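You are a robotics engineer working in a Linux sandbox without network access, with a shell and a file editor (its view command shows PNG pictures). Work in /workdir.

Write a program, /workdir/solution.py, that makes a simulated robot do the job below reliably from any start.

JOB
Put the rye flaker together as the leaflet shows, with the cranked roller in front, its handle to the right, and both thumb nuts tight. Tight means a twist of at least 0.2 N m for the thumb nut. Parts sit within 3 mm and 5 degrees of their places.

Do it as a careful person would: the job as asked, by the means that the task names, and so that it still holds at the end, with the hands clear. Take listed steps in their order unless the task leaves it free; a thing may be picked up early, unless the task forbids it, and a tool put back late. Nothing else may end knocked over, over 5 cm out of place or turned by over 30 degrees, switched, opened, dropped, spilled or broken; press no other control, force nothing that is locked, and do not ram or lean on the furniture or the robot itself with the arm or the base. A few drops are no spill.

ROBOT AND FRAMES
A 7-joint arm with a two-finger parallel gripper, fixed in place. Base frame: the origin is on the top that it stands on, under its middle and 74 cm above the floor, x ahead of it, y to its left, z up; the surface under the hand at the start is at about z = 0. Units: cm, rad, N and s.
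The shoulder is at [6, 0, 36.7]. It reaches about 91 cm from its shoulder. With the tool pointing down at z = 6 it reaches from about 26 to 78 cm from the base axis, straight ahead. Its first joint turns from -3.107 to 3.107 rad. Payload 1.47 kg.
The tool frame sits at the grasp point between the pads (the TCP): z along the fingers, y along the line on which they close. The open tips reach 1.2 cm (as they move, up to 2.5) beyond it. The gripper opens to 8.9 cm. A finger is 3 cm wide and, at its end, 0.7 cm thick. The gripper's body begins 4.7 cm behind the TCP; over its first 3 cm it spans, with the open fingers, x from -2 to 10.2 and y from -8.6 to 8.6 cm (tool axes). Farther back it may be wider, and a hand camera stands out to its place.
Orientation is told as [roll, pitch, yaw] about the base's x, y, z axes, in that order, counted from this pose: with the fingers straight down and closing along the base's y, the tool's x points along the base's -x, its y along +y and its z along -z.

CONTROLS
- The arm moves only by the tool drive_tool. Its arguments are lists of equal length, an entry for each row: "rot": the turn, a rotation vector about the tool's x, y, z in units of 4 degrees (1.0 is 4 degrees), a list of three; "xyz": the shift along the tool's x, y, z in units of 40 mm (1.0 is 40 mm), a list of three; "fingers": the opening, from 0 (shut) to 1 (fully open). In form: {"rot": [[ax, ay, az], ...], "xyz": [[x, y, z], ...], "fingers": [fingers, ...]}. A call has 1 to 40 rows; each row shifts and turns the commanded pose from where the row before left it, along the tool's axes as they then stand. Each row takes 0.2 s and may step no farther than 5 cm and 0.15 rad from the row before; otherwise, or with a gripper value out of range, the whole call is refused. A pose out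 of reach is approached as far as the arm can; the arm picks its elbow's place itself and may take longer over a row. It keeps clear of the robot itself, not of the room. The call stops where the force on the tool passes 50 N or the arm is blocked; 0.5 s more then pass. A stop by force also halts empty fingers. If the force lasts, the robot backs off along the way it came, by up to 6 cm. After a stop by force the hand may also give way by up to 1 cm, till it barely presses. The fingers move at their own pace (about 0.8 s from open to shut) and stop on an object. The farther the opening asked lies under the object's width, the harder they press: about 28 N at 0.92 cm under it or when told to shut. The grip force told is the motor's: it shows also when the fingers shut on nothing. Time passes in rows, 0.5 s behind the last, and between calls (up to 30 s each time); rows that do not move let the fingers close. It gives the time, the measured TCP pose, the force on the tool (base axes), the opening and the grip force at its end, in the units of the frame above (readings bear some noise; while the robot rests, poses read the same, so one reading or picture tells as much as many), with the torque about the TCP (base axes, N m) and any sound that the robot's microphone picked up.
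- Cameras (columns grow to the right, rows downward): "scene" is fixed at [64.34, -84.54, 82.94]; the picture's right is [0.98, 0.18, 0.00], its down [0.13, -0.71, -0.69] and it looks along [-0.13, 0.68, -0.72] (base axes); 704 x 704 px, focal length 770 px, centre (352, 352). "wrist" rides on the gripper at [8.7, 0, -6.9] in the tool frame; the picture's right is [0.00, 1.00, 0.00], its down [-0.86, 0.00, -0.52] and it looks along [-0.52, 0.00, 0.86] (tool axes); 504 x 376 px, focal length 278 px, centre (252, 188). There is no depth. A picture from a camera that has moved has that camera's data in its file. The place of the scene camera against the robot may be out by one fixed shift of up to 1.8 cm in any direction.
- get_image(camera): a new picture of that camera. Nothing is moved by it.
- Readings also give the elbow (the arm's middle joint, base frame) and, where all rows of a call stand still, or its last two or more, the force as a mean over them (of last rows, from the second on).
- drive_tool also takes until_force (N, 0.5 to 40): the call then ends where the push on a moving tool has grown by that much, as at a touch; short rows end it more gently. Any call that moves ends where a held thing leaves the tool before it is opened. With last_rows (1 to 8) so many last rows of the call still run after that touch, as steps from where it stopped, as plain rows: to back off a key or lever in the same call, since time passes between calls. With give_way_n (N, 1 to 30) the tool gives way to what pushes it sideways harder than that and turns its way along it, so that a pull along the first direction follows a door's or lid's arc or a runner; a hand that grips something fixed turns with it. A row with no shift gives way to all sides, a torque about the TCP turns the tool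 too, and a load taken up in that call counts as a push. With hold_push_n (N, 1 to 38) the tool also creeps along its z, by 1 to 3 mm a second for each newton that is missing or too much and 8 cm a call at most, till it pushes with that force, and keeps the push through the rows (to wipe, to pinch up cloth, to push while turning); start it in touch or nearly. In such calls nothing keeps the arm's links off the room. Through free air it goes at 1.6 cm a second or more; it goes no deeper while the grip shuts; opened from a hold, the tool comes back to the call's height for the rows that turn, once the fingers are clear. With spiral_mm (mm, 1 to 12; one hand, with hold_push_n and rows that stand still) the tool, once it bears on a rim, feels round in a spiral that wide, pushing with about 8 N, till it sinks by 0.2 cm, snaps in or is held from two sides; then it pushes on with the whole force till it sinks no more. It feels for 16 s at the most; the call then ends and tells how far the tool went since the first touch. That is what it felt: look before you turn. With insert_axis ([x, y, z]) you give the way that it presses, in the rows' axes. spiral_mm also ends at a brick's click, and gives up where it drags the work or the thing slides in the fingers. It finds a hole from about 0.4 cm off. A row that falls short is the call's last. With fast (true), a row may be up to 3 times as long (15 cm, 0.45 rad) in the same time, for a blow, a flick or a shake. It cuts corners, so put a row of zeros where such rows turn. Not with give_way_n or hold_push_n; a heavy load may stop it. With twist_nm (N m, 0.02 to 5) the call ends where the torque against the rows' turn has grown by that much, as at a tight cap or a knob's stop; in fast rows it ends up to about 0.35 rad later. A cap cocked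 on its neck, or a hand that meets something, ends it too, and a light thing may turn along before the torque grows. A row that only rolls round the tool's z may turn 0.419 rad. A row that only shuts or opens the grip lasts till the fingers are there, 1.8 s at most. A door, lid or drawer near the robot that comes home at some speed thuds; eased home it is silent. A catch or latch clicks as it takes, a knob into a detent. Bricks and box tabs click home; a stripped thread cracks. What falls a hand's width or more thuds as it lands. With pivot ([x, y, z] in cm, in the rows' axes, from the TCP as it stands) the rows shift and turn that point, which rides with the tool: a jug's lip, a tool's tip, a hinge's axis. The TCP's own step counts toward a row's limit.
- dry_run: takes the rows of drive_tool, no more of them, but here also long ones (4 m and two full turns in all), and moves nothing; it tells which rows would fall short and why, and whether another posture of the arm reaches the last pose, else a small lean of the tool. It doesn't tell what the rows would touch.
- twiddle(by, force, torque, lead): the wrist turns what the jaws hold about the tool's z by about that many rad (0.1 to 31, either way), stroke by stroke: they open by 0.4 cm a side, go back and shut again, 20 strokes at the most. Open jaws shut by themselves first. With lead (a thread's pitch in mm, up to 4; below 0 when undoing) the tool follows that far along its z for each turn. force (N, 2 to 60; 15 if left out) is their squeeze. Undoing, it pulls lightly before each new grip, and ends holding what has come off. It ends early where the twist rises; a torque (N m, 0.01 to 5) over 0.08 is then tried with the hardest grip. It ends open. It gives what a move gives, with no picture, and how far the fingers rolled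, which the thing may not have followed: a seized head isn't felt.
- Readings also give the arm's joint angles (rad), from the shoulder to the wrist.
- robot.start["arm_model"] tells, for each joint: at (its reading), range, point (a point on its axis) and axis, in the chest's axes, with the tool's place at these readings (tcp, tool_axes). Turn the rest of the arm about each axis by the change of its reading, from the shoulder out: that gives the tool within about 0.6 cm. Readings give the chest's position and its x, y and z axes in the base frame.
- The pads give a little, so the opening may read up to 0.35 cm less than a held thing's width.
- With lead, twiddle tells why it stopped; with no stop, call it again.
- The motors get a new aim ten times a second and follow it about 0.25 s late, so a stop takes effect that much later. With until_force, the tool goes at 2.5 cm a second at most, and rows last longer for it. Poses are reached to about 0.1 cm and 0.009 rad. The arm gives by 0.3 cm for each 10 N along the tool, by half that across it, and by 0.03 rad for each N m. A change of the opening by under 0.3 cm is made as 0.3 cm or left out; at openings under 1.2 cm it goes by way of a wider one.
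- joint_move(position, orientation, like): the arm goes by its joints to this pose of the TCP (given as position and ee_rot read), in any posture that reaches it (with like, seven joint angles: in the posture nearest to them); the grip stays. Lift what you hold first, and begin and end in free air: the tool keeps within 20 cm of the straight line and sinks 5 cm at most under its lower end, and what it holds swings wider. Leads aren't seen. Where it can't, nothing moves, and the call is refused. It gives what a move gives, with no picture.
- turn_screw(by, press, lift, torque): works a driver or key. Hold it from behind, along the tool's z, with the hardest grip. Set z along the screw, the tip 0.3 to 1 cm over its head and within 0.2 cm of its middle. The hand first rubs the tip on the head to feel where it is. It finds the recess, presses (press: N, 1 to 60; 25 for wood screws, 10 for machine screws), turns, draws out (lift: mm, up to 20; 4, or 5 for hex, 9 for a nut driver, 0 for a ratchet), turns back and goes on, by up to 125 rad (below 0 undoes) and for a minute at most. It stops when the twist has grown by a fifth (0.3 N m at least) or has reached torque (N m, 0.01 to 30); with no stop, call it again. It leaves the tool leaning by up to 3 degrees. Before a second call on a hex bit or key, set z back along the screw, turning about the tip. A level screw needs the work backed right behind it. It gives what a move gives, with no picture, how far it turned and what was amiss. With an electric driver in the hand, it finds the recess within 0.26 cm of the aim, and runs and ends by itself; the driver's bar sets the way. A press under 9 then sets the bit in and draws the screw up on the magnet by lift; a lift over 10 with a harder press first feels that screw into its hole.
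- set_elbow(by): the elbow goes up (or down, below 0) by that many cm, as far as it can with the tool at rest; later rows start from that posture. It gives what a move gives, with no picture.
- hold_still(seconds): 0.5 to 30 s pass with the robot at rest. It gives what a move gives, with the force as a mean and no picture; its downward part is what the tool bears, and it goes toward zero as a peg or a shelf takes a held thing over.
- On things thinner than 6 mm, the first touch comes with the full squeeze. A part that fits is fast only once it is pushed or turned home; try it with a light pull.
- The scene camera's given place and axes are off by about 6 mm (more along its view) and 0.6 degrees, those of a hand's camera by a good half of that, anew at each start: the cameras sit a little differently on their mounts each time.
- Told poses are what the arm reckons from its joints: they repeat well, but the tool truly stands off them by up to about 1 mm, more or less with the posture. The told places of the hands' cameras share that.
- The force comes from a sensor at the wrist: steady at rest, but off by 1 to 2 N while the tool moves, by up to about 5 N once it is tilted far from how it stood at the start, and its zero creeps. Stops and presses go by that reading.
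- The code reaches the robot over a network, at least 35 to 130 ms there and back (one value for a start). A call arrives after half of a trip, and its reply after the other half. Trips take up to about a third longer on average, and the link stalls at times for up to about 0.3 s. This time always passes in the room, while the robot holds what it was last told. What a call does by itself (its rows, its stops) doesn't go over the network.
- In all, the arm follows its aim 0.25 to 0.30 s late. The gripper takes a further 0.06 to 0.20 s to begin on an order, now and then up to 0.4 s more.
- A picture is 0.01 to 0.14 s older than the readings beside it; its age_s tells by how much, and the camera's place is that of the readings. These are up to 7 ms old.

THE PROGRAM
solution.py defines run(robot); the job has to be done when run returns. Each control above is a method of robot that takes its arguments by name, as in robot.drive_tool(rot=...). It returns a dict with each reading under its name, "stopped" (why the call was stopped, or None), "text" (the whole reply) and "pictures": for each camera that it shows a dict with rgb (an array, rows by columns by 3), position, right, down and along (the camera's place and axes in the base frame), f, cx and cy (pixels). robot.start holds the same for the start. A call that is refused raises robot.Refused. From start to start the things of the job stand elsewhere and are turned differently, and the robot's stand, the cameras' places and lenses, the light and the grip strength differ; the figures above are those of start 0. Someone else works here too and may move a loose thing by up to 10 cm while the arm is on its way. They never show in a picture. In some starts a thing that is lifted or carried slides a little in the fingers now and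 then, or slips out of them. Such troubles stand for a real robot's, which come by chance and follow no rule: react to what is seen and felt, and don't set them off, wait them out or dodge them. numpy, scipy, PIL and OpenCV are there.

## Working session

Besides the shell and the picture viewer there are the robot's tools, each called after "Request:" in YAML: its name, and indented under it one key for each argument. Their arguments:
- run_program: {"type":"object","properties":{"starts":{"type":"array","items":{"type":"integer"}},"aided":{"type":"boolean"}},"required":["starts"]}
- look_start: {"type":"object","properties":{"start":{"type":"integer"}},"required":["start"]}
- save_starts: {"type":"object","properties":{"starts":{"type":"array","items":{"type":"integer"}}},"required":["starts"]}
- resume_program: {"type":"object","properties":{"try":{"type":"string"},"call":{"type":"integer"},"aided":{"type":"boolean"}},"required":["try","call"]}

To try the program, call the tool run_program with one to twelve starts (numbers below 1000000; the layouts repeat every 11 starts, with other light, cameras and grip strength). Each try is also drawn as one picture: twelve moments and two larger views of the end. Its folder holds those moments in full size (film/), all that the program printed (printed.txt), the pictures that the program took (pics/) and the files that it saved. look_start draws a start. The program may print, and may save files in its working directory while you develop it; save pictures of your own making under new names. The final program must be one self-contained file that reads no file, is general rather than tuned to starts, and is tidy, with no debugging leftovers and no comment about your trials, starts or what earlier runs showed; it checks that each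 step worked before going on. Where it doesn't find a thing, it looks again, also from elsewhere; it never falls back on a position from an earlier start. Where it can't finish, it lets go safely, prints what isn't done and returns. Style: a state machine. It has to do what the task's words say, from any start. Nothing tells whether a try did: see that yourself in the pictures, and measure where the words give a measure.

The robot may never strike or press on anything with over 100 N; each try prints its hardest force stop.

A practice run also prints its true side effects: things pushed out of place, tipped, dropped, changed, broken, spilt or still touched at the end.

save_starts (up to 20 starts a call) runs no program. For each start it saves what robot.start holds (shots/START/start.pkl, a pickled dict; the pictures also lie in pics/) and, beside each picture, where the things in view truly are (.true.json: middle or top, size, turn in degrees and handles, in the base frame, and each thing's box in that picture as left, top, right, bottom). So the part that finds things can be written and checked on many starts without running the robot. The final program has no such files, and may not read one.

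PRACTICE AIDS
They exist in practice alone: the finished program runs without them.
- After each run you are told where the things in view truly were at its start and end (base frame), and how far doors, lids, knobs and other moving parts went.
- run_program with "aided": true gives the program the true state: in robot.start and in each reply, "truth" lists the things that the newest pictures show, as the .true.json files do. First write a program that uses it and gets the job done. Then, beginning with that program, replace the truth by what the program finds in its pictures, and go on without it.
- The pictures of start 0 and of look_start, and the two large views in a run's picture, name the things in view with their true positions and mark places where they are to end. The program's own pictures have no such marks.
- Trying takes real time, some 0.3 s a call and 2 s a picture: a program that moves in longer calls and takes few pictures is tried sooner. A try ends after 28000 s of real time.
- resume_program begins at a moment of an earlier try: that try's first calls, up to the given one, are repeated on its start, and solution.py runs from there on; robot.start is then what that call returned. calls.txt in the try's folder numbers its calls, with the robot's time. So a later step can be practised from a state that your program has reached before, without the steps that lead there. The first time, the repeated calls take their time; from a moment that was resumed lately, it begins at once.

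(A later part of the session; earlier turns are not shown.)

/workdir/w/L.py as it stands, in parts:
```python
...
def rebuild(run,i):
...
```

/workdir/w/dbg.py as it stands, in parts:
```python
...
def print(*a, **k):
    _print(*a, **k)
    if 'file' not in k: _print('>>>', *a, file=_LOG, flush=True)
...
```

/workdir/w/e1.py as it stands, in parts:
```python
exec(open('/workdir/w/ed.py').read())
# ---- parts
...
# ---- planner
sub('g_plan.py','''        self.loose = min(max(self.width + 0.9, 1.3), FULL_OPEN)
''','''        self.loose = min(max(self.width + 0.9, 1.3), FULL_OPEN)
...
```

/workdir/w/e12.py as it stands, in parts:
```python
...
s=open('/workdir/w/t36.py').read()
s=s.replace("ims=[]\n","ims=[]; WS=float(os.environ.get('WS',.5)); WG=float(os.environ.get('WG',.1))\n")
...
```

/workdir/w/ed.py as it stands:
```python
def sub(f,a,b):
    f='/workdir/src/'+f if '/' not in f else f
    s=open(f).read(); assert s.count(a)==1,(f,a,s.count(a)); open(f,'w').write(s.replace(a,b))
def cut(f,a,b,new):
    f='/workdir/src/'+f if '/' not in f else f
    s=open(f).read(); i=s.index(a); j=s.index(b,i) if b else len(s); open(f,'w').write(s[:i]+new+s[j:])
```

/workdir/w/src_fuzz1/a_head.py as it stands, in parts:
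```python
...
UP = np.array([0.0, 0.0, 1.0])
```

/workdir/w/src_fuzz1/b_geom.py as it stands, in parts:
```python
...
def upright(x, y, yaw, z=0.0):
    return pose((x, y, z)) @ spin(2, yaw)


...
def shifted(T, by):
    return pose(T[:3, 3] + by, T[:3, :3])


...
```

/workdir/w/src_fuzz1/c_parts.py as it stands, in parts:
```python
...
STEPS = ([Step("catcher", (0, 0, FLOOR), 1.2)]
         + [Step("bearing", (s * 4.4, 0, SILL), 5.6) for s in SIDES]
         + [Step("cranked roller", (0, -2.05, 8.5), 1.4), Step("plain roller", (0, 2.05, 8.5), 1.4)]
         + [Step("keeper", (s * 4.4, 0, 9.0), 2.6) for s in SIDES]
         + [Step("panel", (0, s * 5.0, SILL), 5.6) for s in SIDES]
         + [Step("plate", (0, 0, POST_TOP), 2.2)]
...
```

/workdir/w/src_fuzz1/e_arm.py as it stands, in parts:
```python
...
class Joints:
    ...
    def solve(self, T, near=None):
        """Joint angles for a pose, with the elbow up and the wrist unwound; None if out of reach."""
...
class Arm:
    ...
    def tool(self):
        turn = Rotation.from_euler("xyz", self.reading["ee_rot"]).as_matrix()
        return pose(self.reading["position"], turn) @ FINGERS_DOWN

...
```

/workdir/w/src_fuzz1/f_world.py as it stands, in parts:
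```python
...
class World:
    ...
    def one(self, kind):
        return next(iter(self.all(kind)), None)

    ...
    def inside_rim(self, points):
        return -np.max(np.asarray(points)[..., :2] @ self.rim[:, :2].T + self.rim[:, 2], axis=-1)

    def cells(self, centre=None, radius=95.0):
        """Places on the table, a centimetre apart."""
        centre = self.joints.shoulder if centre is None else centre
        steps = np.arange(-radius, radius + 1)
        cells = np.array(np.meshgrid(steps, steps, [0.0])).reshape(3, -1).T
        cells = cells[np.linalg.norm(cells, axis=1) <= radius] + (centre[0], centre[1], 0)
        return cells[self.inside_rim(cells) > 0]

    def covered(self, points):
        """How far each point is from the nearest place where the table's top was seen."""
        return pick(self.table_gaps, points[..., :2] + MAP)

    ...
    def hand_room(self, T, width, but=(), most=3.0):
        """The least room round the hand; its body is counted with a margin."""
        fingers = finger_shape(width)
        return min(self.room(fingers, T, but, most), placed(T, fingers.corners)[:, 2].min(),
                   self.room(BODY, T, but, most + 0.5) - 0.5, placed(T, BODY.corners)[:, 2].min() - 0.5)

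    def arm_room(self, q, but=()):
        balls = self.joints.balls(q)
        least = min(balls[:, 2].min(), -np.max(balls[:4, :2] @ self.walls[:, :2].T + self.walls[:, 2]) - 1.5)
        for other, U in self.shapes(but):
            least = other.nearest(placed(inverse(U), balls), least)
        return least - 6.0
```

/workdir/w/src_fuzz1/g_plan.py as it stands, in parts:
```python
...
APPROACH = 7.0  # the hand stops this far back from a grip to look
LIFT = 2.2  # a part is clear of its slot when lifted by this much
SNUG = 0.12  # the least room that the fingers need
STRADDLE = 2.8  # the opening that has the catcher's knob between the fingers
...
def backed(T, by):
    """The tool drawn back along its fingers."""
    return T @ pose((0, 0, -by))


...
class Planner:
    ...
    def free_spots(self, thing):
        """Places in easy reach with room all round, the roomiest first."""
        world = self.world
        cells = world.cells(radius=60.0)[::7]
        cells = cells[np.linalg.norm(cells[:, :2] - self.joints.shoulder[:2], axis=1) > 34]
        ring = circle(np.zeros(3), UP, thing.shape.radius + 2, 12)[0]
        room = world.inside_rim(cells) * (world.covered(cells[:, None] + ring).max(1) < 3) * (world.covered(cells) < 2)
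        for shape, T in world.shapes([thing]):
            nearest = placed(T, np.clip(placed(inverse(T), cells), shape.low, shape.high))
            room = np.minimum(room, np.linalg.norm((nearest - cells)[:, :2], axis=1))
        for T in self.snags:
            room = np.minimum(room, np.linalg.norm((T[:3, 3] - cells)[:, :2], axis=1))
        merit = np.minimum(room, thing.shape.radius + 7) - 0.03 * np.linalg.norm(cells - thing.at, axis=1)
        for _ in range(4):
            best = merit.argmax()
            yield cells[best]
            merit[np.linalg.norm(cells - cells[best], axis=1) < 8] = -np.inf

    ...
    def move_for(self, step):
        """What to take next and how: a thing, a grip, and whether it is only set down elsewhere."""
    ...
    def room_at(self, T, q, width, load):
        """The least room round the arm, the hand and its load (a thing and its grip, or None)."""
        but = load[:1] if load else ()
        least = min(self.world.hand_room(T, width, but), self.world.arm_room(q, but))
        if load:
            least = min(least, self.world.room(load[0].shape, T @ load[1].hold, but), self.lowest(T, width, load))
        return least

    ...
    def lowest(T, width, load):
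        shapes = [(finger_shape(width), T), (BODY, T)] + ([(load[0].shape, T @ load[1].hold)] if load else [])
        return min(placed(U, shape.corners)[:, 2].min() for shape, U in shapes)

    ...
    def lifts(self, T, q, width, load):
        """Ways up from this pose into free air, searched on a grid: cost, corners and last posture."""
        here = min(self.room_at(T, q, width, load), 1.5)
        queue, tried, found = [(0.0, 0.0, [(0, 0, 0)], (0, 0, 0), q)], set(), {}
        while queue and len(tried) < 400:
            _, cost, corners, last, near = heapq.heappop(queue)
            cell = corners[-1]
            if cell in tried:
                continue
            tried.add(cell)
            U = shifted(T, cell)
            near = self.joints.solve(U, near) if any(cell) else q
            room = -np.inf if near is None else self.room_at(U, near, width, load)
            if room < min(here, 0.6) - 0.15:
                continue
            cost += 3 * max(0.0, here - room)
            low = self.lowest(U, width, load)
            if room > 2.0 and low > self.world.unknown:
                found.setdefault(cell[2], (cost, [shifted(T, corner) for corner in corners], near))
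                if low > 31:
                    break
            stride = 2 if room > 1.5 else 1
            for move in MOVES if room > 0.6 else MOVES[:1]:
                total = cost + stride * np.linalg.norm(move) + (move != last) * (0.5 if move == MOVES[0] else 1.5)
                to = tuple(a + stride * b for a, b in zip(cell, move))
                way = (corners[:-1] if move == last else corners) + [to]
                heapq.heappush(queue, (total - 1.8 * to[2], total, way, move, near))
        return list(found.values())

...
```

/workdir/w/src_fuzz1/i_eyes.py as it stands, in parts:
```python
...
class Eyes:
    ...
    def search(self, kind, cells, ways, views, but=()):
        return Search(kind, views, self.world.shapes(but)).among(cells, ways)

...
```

```bash
cd /workdir && for r in 30 31; do n=$(grep -n "does not come tight" runs/024_start$r/log.txt | head -1 | cut -d: -f1); sed -n "$((n-32)),$((n+42))p" runs/024_start$r/log.txt | grep -v "^    fit" | cut -c1-260; echo; done; cat w/fuzz1.txt | grep -cE "^ [0-9]"
```

```text
    hold  
    frame True [ 42.79 -35.52   0.06] -165.65 
396 drive 3  t 826.1 [ 39.72 -41.49  17.84] F [-1.1 -0.2  0.3] w 2.57 28.3 q   
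397 picture 89
    hold  
    frame True [ 42.77 -35.52   0.06] -165.55 
398 drive 3  t 827.9 [ 39.77 -41.52  17.44] F [-1.4 -0.3  0. ] w 2.57 27.7 q   
== screw nut nut
399 drive 6 {'until_force': 4.0} t 829.7 [ 39.75 -41.52  15.89] F [-1.1 -0.3  1.2] w 2.57 27.5 q  stopped in row 6: the force on the tool changed by as much as was asked; the commanded pos 
400 twidd 0 {'by': 22.0, 'force': 20.0, 'torque': 0.32, 'lead': 0.8} t 892.0 [ 39.73 -41.59  15.67] F [-1.5 -0.7  0.9] w 3.84 0.0 q   {'fingers rolled': 18.675, 'strokes': 7}
   TEXT fingers rolled: 18.675 | strokes: 7 [0.09, -0.26, 0.0]
401 twidd 0 {'by': 22.0, 'force': 20.0, 'torque': 0.32, 'lead': 0.8} t 952.1 [ 39.74 -41.57  15.65] F [-1.5 -0.8  0.6] w 3.84 0.0 q   {'fingers rolled': 15.708, 'strokes': 6}
   TEXT fingers rolled: 15.708 | strokes: 6 [0.11, -0.26, 0.01]
402 twidd 0 {'by': 22.0, 'force': 20.0, 'torque': 0.32, 'lead': 0.8} t 1016.0 [ 39.73 -41.51  15.65] F [-1.4 -0.7  1. ] w 3.88 0.1 q   {'fingers rolled': 12.566, 'strokes': 7}
   TEXT fingers rolled: 12.566 | strokes: 7 [0.1, -0.24, 0.01]
403 twidd 0 {'by': 22.0, 'force': 20.0, 'torque': 0.32, 'lead': 0.8} t 1083.8 [ 39.78 -41.46  15.67] F [-1.2 -0.5  1. ] w 3.88 0.0 q   {'fingers rolled': 15.708, 'strokes': 6}
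   TEXT fingers rolled: 15.708 | strokes: 6 [0.06, -0.22, 0.01]
404 twidd 0 {'by': 22.0, 'force': 20.0, 'torque': 0.32, 'lead': 0.8} t 1153.7 [ 39.7  -41.55  15.75] F [-0.8 -0.3  1. ] w 3.88 0.1 q   {'fingers rolled': 11.781, 'strokes': 6}
   TEXT fingers rolled: 11.781 | strokes: 6 [0.05, -0.16, 0.0]
405 twidd 0 {'by': 22.0, 'force': 20.0, 'torque': 0.32, 'lead': 0.8} t 1214.0 [ 39.78 -41.58  15.81] F [-1.  -0.3  0.7] w 3.88 0.1 q   {'fingers rolled': 14.312, 'strokes': 6}
   TEXT fingers rolled: 14.312 | strokes: 6 [0.05, -0.19, 0.0]
406 drive 1  t 1215.3 [ 39.78 -41.58  15.8 ] F [-0.9 -0.5  0.8] w 3.49 0.0 q   
407 drive 1  t 1216.1 [ 39.77 -41.58  15.8 ] F [-1.  -0.4  0.8] w 3.49 0.0 q   
408 drive 7  t 1218.1 [ 39.76 -41.66  22.82] F [-1.  -0.5  0.6] w 3.49 0.1 q   
>>> trouble: the nut does not come tight
== recover nut nut
409 drive 1  t 1218.9 [ 39.76 -41.66  22.79] F [-1.1 -0.6  0.5] w 3.49 0.0 q   
== plan nut nut
    grip tilt 0 w 2.6 cost 0.00 park False at [ 39.7  -41.58  12.47]
== reach nut nut
410 drive 1  t 1220.6 [ 39.76 -41.66  22.8 ] F [-1.  -0.4  0.5] w 4.56 0.1 q   
411 joint 0  t 1224.4 [ 39.72 -41.54  22.32] F [-1.4 -0.4  0.5] w 4.56 0.0 q [-0.9  0.3  0.   1.9 -0.   0.9  0.4]  
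412 picture 90
    frame True [ 42.76 -35.53   0.06] -165.63 
    measure frame True [-0.01 -0.01 -0.  ] 0.1 
    measure nut True [-0.01  0.01 -0.  ] 0.1 
== take nut nut
413 drive 1  t 1225.5 [ 39.79 -41.51  20.84] F [-0.9 -0.5  0.7] w 4.56 0.1 q   
414 drive 4 {'until_force': 5.0} t 1226.9 [ 39.77 -41.49  19.28] F [-1.2 -0.4  0.4] w 4.56 0.1 q   
415 picture 91
416 drive 8 {'until_force': 5.0} t 1229.3 [ 39.71 -41.54  15.24] F [-1.2 -0.5  0.5] w 4.56 0.2 q   
417 drive 1  t 1230.7 [ 39.73 -41.53  15.25] F [-0.4 -0.2  0.6] w 2.57 27.8 q   
418 drive 2  t 1231.7 [ 39.73 -41.53  15.25] F [ 0.  -0.2  0.6] w 2.57 27.7 q   
419 picture 92
420 drive 5 {'until_force': 10.0} t 1233.0 [ 39.73 -41.52  15.27] F [-0.7 -0.1  1. ] w 2.57 27.4 q  stopped in row 3: the force on the tool changed by as much as was asked; the commanded pos 
== screw nut nut
421 drive 1 {'until_force': 4.0} t 1233.8 [ 39.73 -41.52  15.27] F [-1.  -0.1  1. ] w 2.57 27.8 q   
422 twidd 0 {'by': 22.0, 'force': 20.0, 'torque': 0.32, 'lead': 0.8} t 1297.5 [ 39.69 -41.45  15.21] F [-0.9 -0.1  0.6] w 3.88 0.1 q   {'fingers rolled': 15.533, 'strokes': 6}
   TEXT fingers rolled: 15.533 | strokes: 6 [0.02, -0.19, -0.01]
423 twidd 0 {'by': 22.0, 'force': 20.0, 'torque': 0.32, 'lead': 0.8} t 1349.9 [ 39.74 -41.56  15.22] F [-0.9 -0.2  0.5] w 3.88 0.0 q  the twist at the wrist rose to the torque asked for {'fingers rolled': 3.91, 'strokes': 6}
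   TEXT fingers rolled: 3.91 | strokes: 6 | stopped: the twist at the wrist rose to the torque asked for [0.03, -0.17, -0.01]
424 drive 1  t 1351.2 [ 39.75 -41.55  15.22] F [-0.8 -0.2  0.6] w 3.49 0.1 q   
425 drive 1  t 1352.0 [ 39.75 -41.56  15.22] F [-0.9 -0.2  0.6] w 3.49 0.1 q   
426 drive 7  t 1354.0 [ 39.72 -41.59  22.26] F [-1.  -0.2  0.6] w 3.49 0.0 q   
== check nut nut
427 picture 93
    frame True [ 42.77 -35.53   0.06] -165.51 

    hold  
    frame True [ 39.19 -20.18  -0.04] -50.82 
357 drive 3  t 672.5 [ 45.96 -20.41  17.57] F [ 0.  -0.1 -0.5] w 2.59 28.0 q   
358 picture 83
    hold  
    frame True [ 39.16 -20.2   -0.04] -50.83 
359 drive 3  t 674.3 [ 46.03 -20.5   17.22] F [ 0.  -0.4 -0.6] w 2.59 27.8 q   
== screw nut nut
360 drive 6 {'until_force': 4.0} t 676.0 [ 46.04 -20.52  15.77] F [ 0.2 -0.1  0.2] w 2.59 28.2 q  stopped in row 6: the force on the tool changed by as much as was asked; the commanded pos 
361 twidd 0 {'by': 22.0, 'force': 20.0, 'torque': 0.32, 'lead': 0.8} t 739.3 [ 46.01 -20.58  15.5 ] F [ 0.1  0.  -0.2] w 3.89 0.1 q   {'fingers rolled': 18.675, 'strokes': 7}
   TEXT fingers rolled: 18.675 | strokes: 7 [0.01, 0.01, 0.0]
362 twidd 0 {'by': 22.0, 'force': 20.0, 'torque': 0.32, 'lead': 0.8} t 800.1 [ 46.18 -20.65  15.33] F [ 0.1 -0.1 -0.1] w 3.89 0.0 q   {'fingers rolled': 16.232, 'strokes': 6}
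   TEXT fingers rolled: 16.232 | strokes: 6 [0.02, 0.02, 0.0]
363 twidd 0 {'by': 22.0, 'force': 20.0, 'torque': 0.32, 'lead': 0.8} t 869.7 [ 46.07 -20.56  15.2 ] F [ 0.   0.  -0.1] w 3.83 0.0 q   {'fingers rolled': 7.47, 'strokes': 8}
   TEXT fingers rolled: 7.47 | strokes: 8 [0.0, 0.01, 0.0]
364 twidd 0 {'by': 22.0, 'force': 20.0, 'torque': 0.32, 'lead': 0.8} t 932.4 [ 46.1  -20.59  15.29] F [-0.2  0.   0.1] w 3.83 0.1 q   {'fingers rolled': 7.313, 'strokes': 8}
   TEXT fingers rolled: 7.313 | strokes: 8 [0.01, -0.02, 0.0]
365 twidd 0 {'by': 22.0, 'force': 20.0, 'torque': 0.32, 'lead': 0.8} t 1010.1 [ 46.08 -20.63  15.29] F [-0.1  0.  -0.2] w 3.89 0.0 q   {'fingers rolled': 16.371, 'strokes': 8}
   TEXT fingers rolled: 16.371 | strokes: 8 [0.0, -0.02, 0.0]
366 twidd 0 {'by': 22.0, 'force': 20.0, 'torque': 0.32, 'lead': 0.8} t 1088.4 [ 46.08 -20.53  15.38] F [0.2 0.1 0.1] w 3.89 0.2 q   {'fingers rolled': 9.756, 'strokes': 10}
   TEXT fingers rolled: 9.756 | strokes: 10 [-0.01, 0.04, 0.0]
367 drive 1  t 1089.8 [ 46.08 -20.53  15.38] F [ 0.1  0.1 -0.1] w 3.47 0.2 q   
368 drive 1  t 1090.6 [ 46.08 -20.53  15.38] F [-0.1 -0.1 -0.1] w 3.47 0.1 q   
369 drive 7  t 1092.6 [ 46.15 -20.57  22.39] F [ 0.1 -0.1  0. ] w 3.47 0.0 q   
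>>> trouble: the nut does not come tight
== recover nut nut
370 drive 1  t 1093.4 [ 46.15 -20.56  22.37] F [0.1 0.1 0.1] w 3.47 0.0 q   
== plan nut nut
    grip tilt 0 w 2.6 cost 0.00 park False at [ 45.98 -20.47  12.35]
== reach nut nut
371 drive 1  t 1095.0 [ 46.15 -20.56  22.37] F [-0.3  0.   0.2] w 4.55 0.1 q   
372 joint 0  t 1096.8 [ 46.03 -20.52  22.21] F [0.3 0.1 0.4] w 4.55 0.1 q [-0.5  0.1  0.   2.3  0.   0.8  0.4]  
373 picture 84
    frame True [ 39.15 -20.21  -0.04] -50.99 
    measure frame True [-0.01 -0.   -0.  ] 0.2 
    measure nut True [ 0.08 -0.05 -0.  ] 0.2 
== take nut nut
374 drive 1  t 1098.0 [ 46.08 -20.52  20.65] F [-0.2  0.1 -0.2] w 4.55 0.0 q   
375 drive 3 {'until_force': 5.0} t 1099.2 [ 46.08 -20.57  19.12] F [-0.2  0.   0.2] w 4.55 0.0 q   
376 picture 85
377 drive 8 {'until_force': 5.0} t 1101.5 [ 46.03 -20.56  15.15] F [0.2 0.1 0.2] w 4.55 0.1 q   
378 drive 1  t 1102.7 [ 46.05 -20.55  15.16] F [0.4 0.9 0.7] w 2.59 28.2 q   
379 drive 2  t 1103.8 [ 46.05 -20.55  15.16] F [0.9 0.9 0.7] w 2.59 28.0 q   
380 picture 86
381 drive 5 {'until_force': 10.0} t 1105.1 [ 46.05 -20.55  15.16] F [0.6 0.3 0.2] w 2.59 28.0 q  stopped in row 3: the force on the tool changed by as much as was asked; the commanded pos 
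== screw nut nut
382 drive 1 {'until_force': 4.0} t 1105.9 [ 46.05 -20.55  15.16] F [0.4 0.3 0.3] w 2.59 27.8 q   
383 twidd 0 {'by': 22.0, 'force': 20.0, 'torque': 0.32, 'lead': 0.8} t 1121.5 [ 46.11 -20.4   15.14] F [0.  0.1 0.1] w 3.89 0.0 q  the twist at the wrist rose to the torque asked for {'fingers rolled': 1.012, 'strokes': 2}
   TEXT fingers rolled: 1.012 | strokes: 2 | stopped: the twist at the wrist rose to the torque asked for [-0.02, 0.01, 0.01]
384 drive 1  t 1122.9 [ 46.11 -20.4   15.14] F [ 0.1 -0.1  0.1] w 3.47 0.1 q   
385 drive 1  t 1123.7 [ 46.11 -20.4   15.14] F [0.  0.  0.1] w 3.47 0.0 q   
386 drive 7  t 1125.7 [ 46.09 -20.42  22.15] F [-0.1 -0.1  0. ] w 3.47 0.2 q   
== check nut nut
387 picture 87
    frame True [ 39.15 -20.21  -0.04] -50.99 
    in_seat nut True 
== plan hopper nut

110
```

```bash
cd /workdir && for r in runs/01[5678]* runs/024*; do echo "# $r"; grep -E "^== screw|twidd" -A1 $r/log.txt | grep -E "twidd|drive .*until" | python3 -c "
import sys,re
out=''
for l in sys.stdin:
    z=re.search(r'\[([^\]]*)\] F \[([^\]]*)\]',l); zz=float(z[1].split()[2]); t=float(re.search(r' t ([\d.]+)',l)[1])
    if 'twidd' in l:
        m=re.search(r\"rolled': ([-\d.]+), 'strokes': (\d+)\",l); why=re.search(r' q  (.*)\{',l)[1].strip()
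        out+=' (%.2f r%.1f s%s %ds %s)'%(zz,float(m[1]),m[2],t-t0,why[-28:])
    else: out+='\n  %.2f:'%zz
    t0=t
print(out.strip('\n'))"; done
```

```text
# runs/015_start0
# runs/015_start1

# runs/016_start10

# runs/016_start2
# runs/016_start3

# runs/016_start4

# runs/016_start5

# runs/016_start6

# runs/016_start7

# runs/016_start9
# runs/017_start10
  15.80: (15.47 r19.7 s7 62s ) (15.25 r15.7 s6 59s ) (15.11 r3.8 s5 45s okes slip, at about 0.29 N m)
  16.38: (15.56 r17.5 s7 65s ) (15.24 r15.9 s6 60s ) (15.10 r5.5 s5 43s rose to the torque asked for)
# runs/017_start6
  16.02: (15.75 r19.9 s7 63s ) (15.49 r15.7 s6 60s ) (15.50 r8.9 s8 73s rose to the torque asked for)
  15.87: (15.62 r16.4 s6 61s ) (15.41 r16.2 s6 60s ) (15.29 r10.0 s9 79s rose to the torque asked for)
# runs/017_start8
  15.85: (15.54 r20.6 s7 63s ) (15.22 r15.5 s6 60s ) (15.14 r2.1 s3 24s rose to the torque asked for)
  15.88: (15.64 r20.8 s7 63s ) (15.39 r15.7 s6 60s ) (15.37 r6.3 s10 75s rose to the torque asked for)
# runs/018_start2

# runs/018_start3

# runs/018_start4

# runs/018_start9

# runs/024_start30
  15.80: (15.58 r20.6 s7 63s ) (15.55 r15.5 s6 59s ) (15.52 r7.5 s8 71s ) (15.53 r6.0 s5 38s rose to the torque asked for)
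  15.89: (15.67 r18.7 s7 62s ) (15.65 r15.7 s6 60s ) (15.65 r12.6 s7 63s ) (15.67 r15.7 s6 67s ) (15.75 r11.8 s6 69s ) (15.81 r14.3 s6 60s )
  15.27: (15.21 r15.5 s6 63s ) (15.22 r3.9 s6 52s rose to the torque asked for)
# runs/024_start31
  15.89: (15.49 r17.1 s6 61s ) (15.18 r15.7 s6 60s ) (15.09 r5.8 s4 38s rose to the torque asked for)
  15.77: (15.50 r18.7 s7 63s ) (15.33 r16.2 s6 60s ) (15.20 r7.5 s8 69s ) (15.29 r7.3 s8 62s ) (15.29 r16.4 s8 77s ) (15.38 r9.8 s10 78s )
  15.16: (15.14 r1.0 s2 15s rose to the torque asked for)
# runs/024_start32

# runs/024_start33
  16.48: (15.63 r17.8 s7 67s ) (15.37 r15.7 s6 60s ) (15.31 r4.4 s4 35s rose to the torque asked for)
  15.81: (15.51 r16.9 s6 60s ) (15.21 r15.7 s6 60s ) (15.19 r5.4 s4 35s rose to the torque asked for)
# runs/024_start34
  15.78: (15.65 r19.0 s7 62s ) (15.53 r15.7 s6 60s ) (15.51 r9.4 s8 60s ) (15.51 r7.2 s7 59s okes slip, at about 0.27 N m)
  16.48: (15.67 r17.6 s7 63s ) (15.31 r15.5 s6 60s ) (15.20 r6.3 s5 46s rose to the torque asked for)
# runs/024_start35
  15.84: (15.54 r20.1 s7 62s ) (15.39 r15.7 s6 60s ) (15.35 r2.4 s3 25s rose to the torque asked for)
  15.81: (15.51 r16.1 s6 60s ) (15.19 r15.7 s6 60s ) (14.96 r6.1 s4 35s rose to the torque asked for)Traceback (most recent call last):
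  File "<string>", line 5, in <module>
    z=re.search(r'\[([^\]]*)\] F \[([^\]]*)\]',l); zz=float(z[1].split()[2]); t=float(re.search(r' t ([\d.]+)',l)[1])
                                                            ~^^^
TypeError: 'NoneType' object is not subscriptable
Traceback (most recent call last):
  File "<string>", line 5, in <module>
    z=re.search(r'\[([^\]]*)\] F \[([^\]]*)\]',l); zz=float(z[1].split()[2]); t=float(re.search(r' t ([\d.]+)',l)[1])
                                                            ~^^^
TypeError: 'NoneType' object is not subscriptable
Traceback (most recent call last):
  File "<string>", line 5, in <module>
    z=re.search(r'\[([^\]]*)\] F \[([^\]]*)\]',l); zz=float(z[1].split()[2]); t=float(re.search(r' t ([\d.]+)',l)[1])
                                                            ~^^^
TypeError: 'NoneType' object is not subscriptable
```

```bash
cd /workdir && cat > w/t42.py <<'EOF'
exec(open('/workdir/w/L.py').read())
sh,J,W,P=rebuild('024_start32',15); W.unknown=8.5
t=W.one('catcher'); t.T=upright(30.53,-33.16,np.radians(29)); step=STEPS[0]
th,g,park=P.move_for(step); goal=backed(g.tool(t.T),APPROACH); q=J.solve(goal); print(goal[:3,3],q,g.opening)
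for z in range(0,24,2):
    U=shifted(goal,z*UP); q=J.solve(U,q); print(z,q,P.room_at(U,q,g.opening,None),W.hand_room(U,g.opening),W.arm_room(q),P.lowest(U,g.opening,None))
L=P.lifts(goal,J.solve(goal),g.opening,None); print(len(L),[(round(c,1),[T[:3,3] for T in w]) for c,w,q in L][:4])
print(W.walls)
EOF
python3 w/t42.py; grep -E "FAIL|NOROUTE|NOQ" w/fuzz1.txt | python3 -c "
import sys,re
for l in sys.stdin: print(l.split()[0], [s.strip() for s in l.split('|') if re.search('FAIL|NOROUTE|NOQ',s)])"
```

```text
[ 32.37 -36.48   9.84] [-0.95  0.37 -0.    2.32 -0.    0.45  0.12] 7.6
0 [-0.95  0.37 -0.    2.32 -0.    0.45  0.12] 0.6574206417239026 0.6574206417239026 6.009374155720053 8.200784813086106
2 [-0.95  0.32 -0.    2.32 -0.    0.5   0.12] 0.6574206417239026 0.6574206417239026 6.009384575514908 10.200784813086106
4 [-0.95  0.27 -0.    2.32 -0.    0.55  0.12] 0.6574206417239026 0.6574206417239026 6.009383445500433 12.200784813086106
6 [-0.95  0.22 -0.    2.31 -0.    0.61  0.12] 0.6574206417239026 0.6574206417239026 6.009382417130517 14.200784813086106
8 [-0.95  0.17  0.    2.31  0.    0.66  0.12] 0.6574206417239026 0.6574206417239026 6.009381532650288 16.200784813086106
10 [-0.95  0.13  0.    2.29  0.    0.72  0.12] 0.6574206417239026 0.6574206417239026 6.009380800403484 18.200784813086106
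12 [-0.95  0.09  0.    2.27  0.    0.78  0.12] 0.6574206417239026 0.6574206417239026 6.009380221600409 20.200784813086106
14 [-0.95  0.05  0.    2.25  0.    0.84  0.12] 0.6574206417239026 0.6574206417239026 6.009379795581857 22.200784813086106
16 [-0.95  0.02  0.    2.23  0.    0.89  0.12] 0.6574206417239026 0.6574206417239026 6.009379524485823 24.200784813086106
18 [-0.95 -0.01 -0.    2.2   0.    0.95  0.12] 0.6574206417239026 0.6574206417239026 6.0093794170015045 26.200784813086106
20 [-0.95 -0.03 -0.    2.16  0.    1.01  0.12] 0.6574206417239026 0.6574206417239026 6.009379491111176 28.200784813086106
22 [-0.95 -0.05 -0.    2.13  0.    1.07  0.12] 0.6574206417239026 0.6574206417239026 6.009379775808533 30.200784813086106
1 [(np.float64(57.8), [array([ 32.37, -36.48,   9.84]), array([ 32.37, -36.48,  62.84]), array([ 32.37, -34.48,  64.84])])]
[[ -0.71  -0.7  -34.97]
 [  0.71   0.7  -95.68]
 [  0.7   -0.71 -62.22]]
3 ['bearing FAIL 6s']
4 ['4 catcher FAIL 5s']
8 ['8 (park catc p38 w2.2) NOROUTE catc p0 w5.6 y-11.9,-6.0 37s']
10 ['10 (park catc p20 w5.6) NOROUTE NOROUTE catc p0 w5.6 y-9.5,-6.0 66s']
12 ['12 (park catc p30 w2.2) NOROUTE catc p0 w5.6 y-11.9,-6.0 11s']
14 ['(park bear p10 w7.9) bend2,3 NOROUTE bear p0 w1.6 3s']
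17 ['cranked roller FAIL 1s']
21 ['21 (park catc p20 w2.2) NOROUTE NOROUTE catc p0 w5.6 y-9.5,-6.0 16s']
23 ['23 (park catc p20 w0.2) NOROUTE NOROUTE catc p0 w5.6 y-11.9,-7.7 16s']
26 ['26 (park catc p20 w5.6) NOROUTE catc p0 w5.6 y-9.5,-6.0 20s']
29 ['(park nut p0 w2.6) (park nut p0 w2.6) (park nut p0 w2.6) (park nut p0 w2.6) panel FAIL 23s']
30 ['30 (park catc p30 w2.2) NOROUTE catc p0 w5.6 y-11.9,-6.0 13s']
32 ['32 (park catc p20 w0.2) NOROUTE catc p0 w5.6 y-7.7,-6.0 14s']
33 ['nut FAIL 5s']
36 ['36 (park catc p30 w5.6) NOROUTE catc p0 w5.6 y-11.9,-6.0 12s', '(park nut p38 w2.6) NOROUTE nut p0 w2.6 4s']
38 ['38 catcher FAIL 4s', 'cranked roller FAIL 0s']
40 ['40 catcher FAIL 1s']
42 ['42 catcher FAIL 5s']
49 ['49 catcher FAIL 4s']
51 ['bearing FAIL 1s']
52 ['52 (park catc p20 w2.2) NOROUTE catc p0 w5.6 y-11.9,-6.0 17s']
54 ['54 (park catc p38 w0.2) NOROUTE catc p0 w5.6 y-9.5,-6.0 15s']
59 ['59 (park catc p30 w2.2) NOROUTE catc p0 w5.6 y-9.5,-6.0 12s']
63 ['63 (park catc p30 w0.2) NOROUTE catc p0 w5.6 y-9.5,-6.0 13s', 'cranked roller FAIL 0s']
65 ['65 (park catc p10 w5.6) NOROUTE NOROUTE catc p0 w5.6 y-11.9,-6.0 13s']
67 ['67 (park catc p20 w5.6) NOROUTE catc p0 w5.6 y-7.7,-6.0 17s']
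74 ['74 (park catc p30 w2.2) NOROUTE catc p0 w5.6 y-11.9,-6.0 9s']
75 ['(park hopp p30 w5.5) NOROUTE bend3,2 hopp p0 w5.5 3s']
77 ['NOROUTE cran p0 w4.0 1s']
82 ['82 (park catc p30 w0.2) NOROUTE catc p10 w5.6 y-6.0,-5.0 10s']
83 ['keeper FAIL 5s']
84 ['84 catcher FAIL 3s']
87 ['87 (park catc p0 w5.6) NOROUTE catc p0 w5.6 y-6.0,-6.0 24s', 'nut FAIL 5s']
89 ['89 (park catc p10 w5.6) NOROUTE catc p0 w5.6 y-11.9,-7.7 11s', 'NOROUTE plat p10 w3.9 1s']
91 ['cranked roller FAIL 0s']
92 ['92 (park catc p38 w5.6) NOROUTE catc p0 w5.6 y-7.7,-6.0 19s']
95 ['95 catcher FAIL 1s']
96 ['bend1,4 (park nut p30 w2.6) NOROUTE nut p0 w2.6 4s']
98 ['98 (park catc p10 w5.6) NOROUTE NOROUTE catc p0 w5.6 y-11.9,-6.0 14s']
100 ['100 (park catc p20 w0.2) NOROUTE NOROUTE catc p0 w5.6 y-11.9,-6.0 11s']
107 ['107 (park catc p20 w2.2) NOROUTE catc p0 w5.6 y-11.9,-6.0 12s']
```

```bash
cd /workdir && python3 - <<'EOF'
exec(open('/workdir/w/ed.py').read())
sub('g_plan.py','''                heapq.heappush(queue, (total - 1.8 * to[2], total, way, move, near))''','''                heapq.heappush(queue, (total - 1.8 * min(to[2], top) - 3 * min(room, 2.0), total, way, move, near))''')
sub('g_plan.py','''        here = min(self.room_at(T, q, width, load), 1.5)
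''','''        here, top = min(self.room_at(T, q, width, load), 1.5), OVER_ALL - self.lowest(T, width, load)
''')
sub('g_plan.py','''            low = self.lowest(U, width, load)
            if room > 2.0 and low > self.world.unknown:
                found.setdefault(cell[2], (cost, [shifted(T, corner) for corner in corners], near))
                if low > 31:''','''            if room > 2.0 and self.lowest(U, width, load) > self.world.unknown:
                found.setdefault(cell[2], (cost, [shifted(T, corner) for corner in corners], near))
                if cell[2] >= top:''')
sub('g_plan.py','''SNUG = 0.12''','''OVER_ALL = 31.0  # nothing on the table stands this high
SNUG = 0.12''')
sub('g_plan.py','''        room = world.inside_rim(cells) * (world.covered(cells[:, None] + ring).max(1) < 3) * (world.covered(cells) < 2)
''','''        bare = (world.covered(cells[:, None] + ring).max(1) < 3) & (world.covered(cells) < 2)
        room = (world.inside_rim(cells) - 5) * bare
''')
EOF
python3 w/t42.py | tail -4; (python3 w/t41.py 8 10 14 21 23 36 65 75 > w/o1.txt 2>&1 & python3 w/t41.py 77 87 89 96 98 100 12 > w/o2.txt 2>&1; wait); cat > w/fz.py <<'EOF'
import sys,re
n=0
for f in sys.argv[1:]:
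  for l in open(f):
    if not l.strip(): continue
    n+=1; b=[s.strip() for s in l.split('|') if re.search('FAIL|NOROUTE|NOQ|Error',s)]
    if b: print(l.split()[0],b)
print(n,'layouts')
EOF
python3 w/fz.py w/o1.txt w/o2.txt
```

```text
1 [(np.float64(26.8), [array([ 32.37, -36.48,   9.84]), array([ 32.37, -36.48,  31.84]), array([ 30.37, -36.48,  33.84])])]
[[ -0.71  -0.7  -34.97]
 [  0.71   0.7  -95.68]
 [  0.7   -0.71 -62.22]]
8 ['8 (park catc p38 w2.2) NOROUTE bend4,2 catc p0 w5.6 y-11.9,-6.0 14s']
10 ['10 (park catc p20 w5.6) NOROUTE catc p0 w5.6 y-9.5,-6.0 20s', '(park nut p10 w2.6) NOROUTE nut p0 w2.6 5s']
23 ['23 (park catc p20 w0.2) NOROUTE NOROUTE catc p0 w5.6 y-11.9,-7.7 16s']
36 ['36 (park catc p30 w5.6) NOROUTE catc p0 w5.6 y-11.9,-6.0 16s', '(park nut p38 w2.6) NOROUTE nut p0 w2.6 4s']
65 ['65 (park catc p10 w5.6) NOROUTE catc p0 w5.6 y-11.9,-6.0 17s']
77 ['NOROUTE cran p0 w4.0 1s']
87 ['87 (park catc p0 w5.6) NOROUTE catc p0 w5.6 y-6.0,-6.0 26s', 'nut FAIL 8s']
89 ['89 (park catc p10 w5.6) NOROUTE catc p0 w5.6 y-11.9,-7.7 17s', 'NOROUTE plat p10 w3.9 1s']
96 ['bend1,4 (park nut p30 w2.6) NOROUTE nut p0 w2.6 6s']
98 ['98 (park catc p10 w5.6) NOROUTE catc p0 w5.6 y-11.9,-6.0 20s']
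100 ['100 (park catc p20 w0.2) NOROUTE NOROUTE catc p0 w5.6 y-11.9,-6.0 11s']
12 ['12 (park catc p30 w2.2) NOROUTE catc p0 w5.6 y-11.9,-6.0 15s']
15 layouts
```

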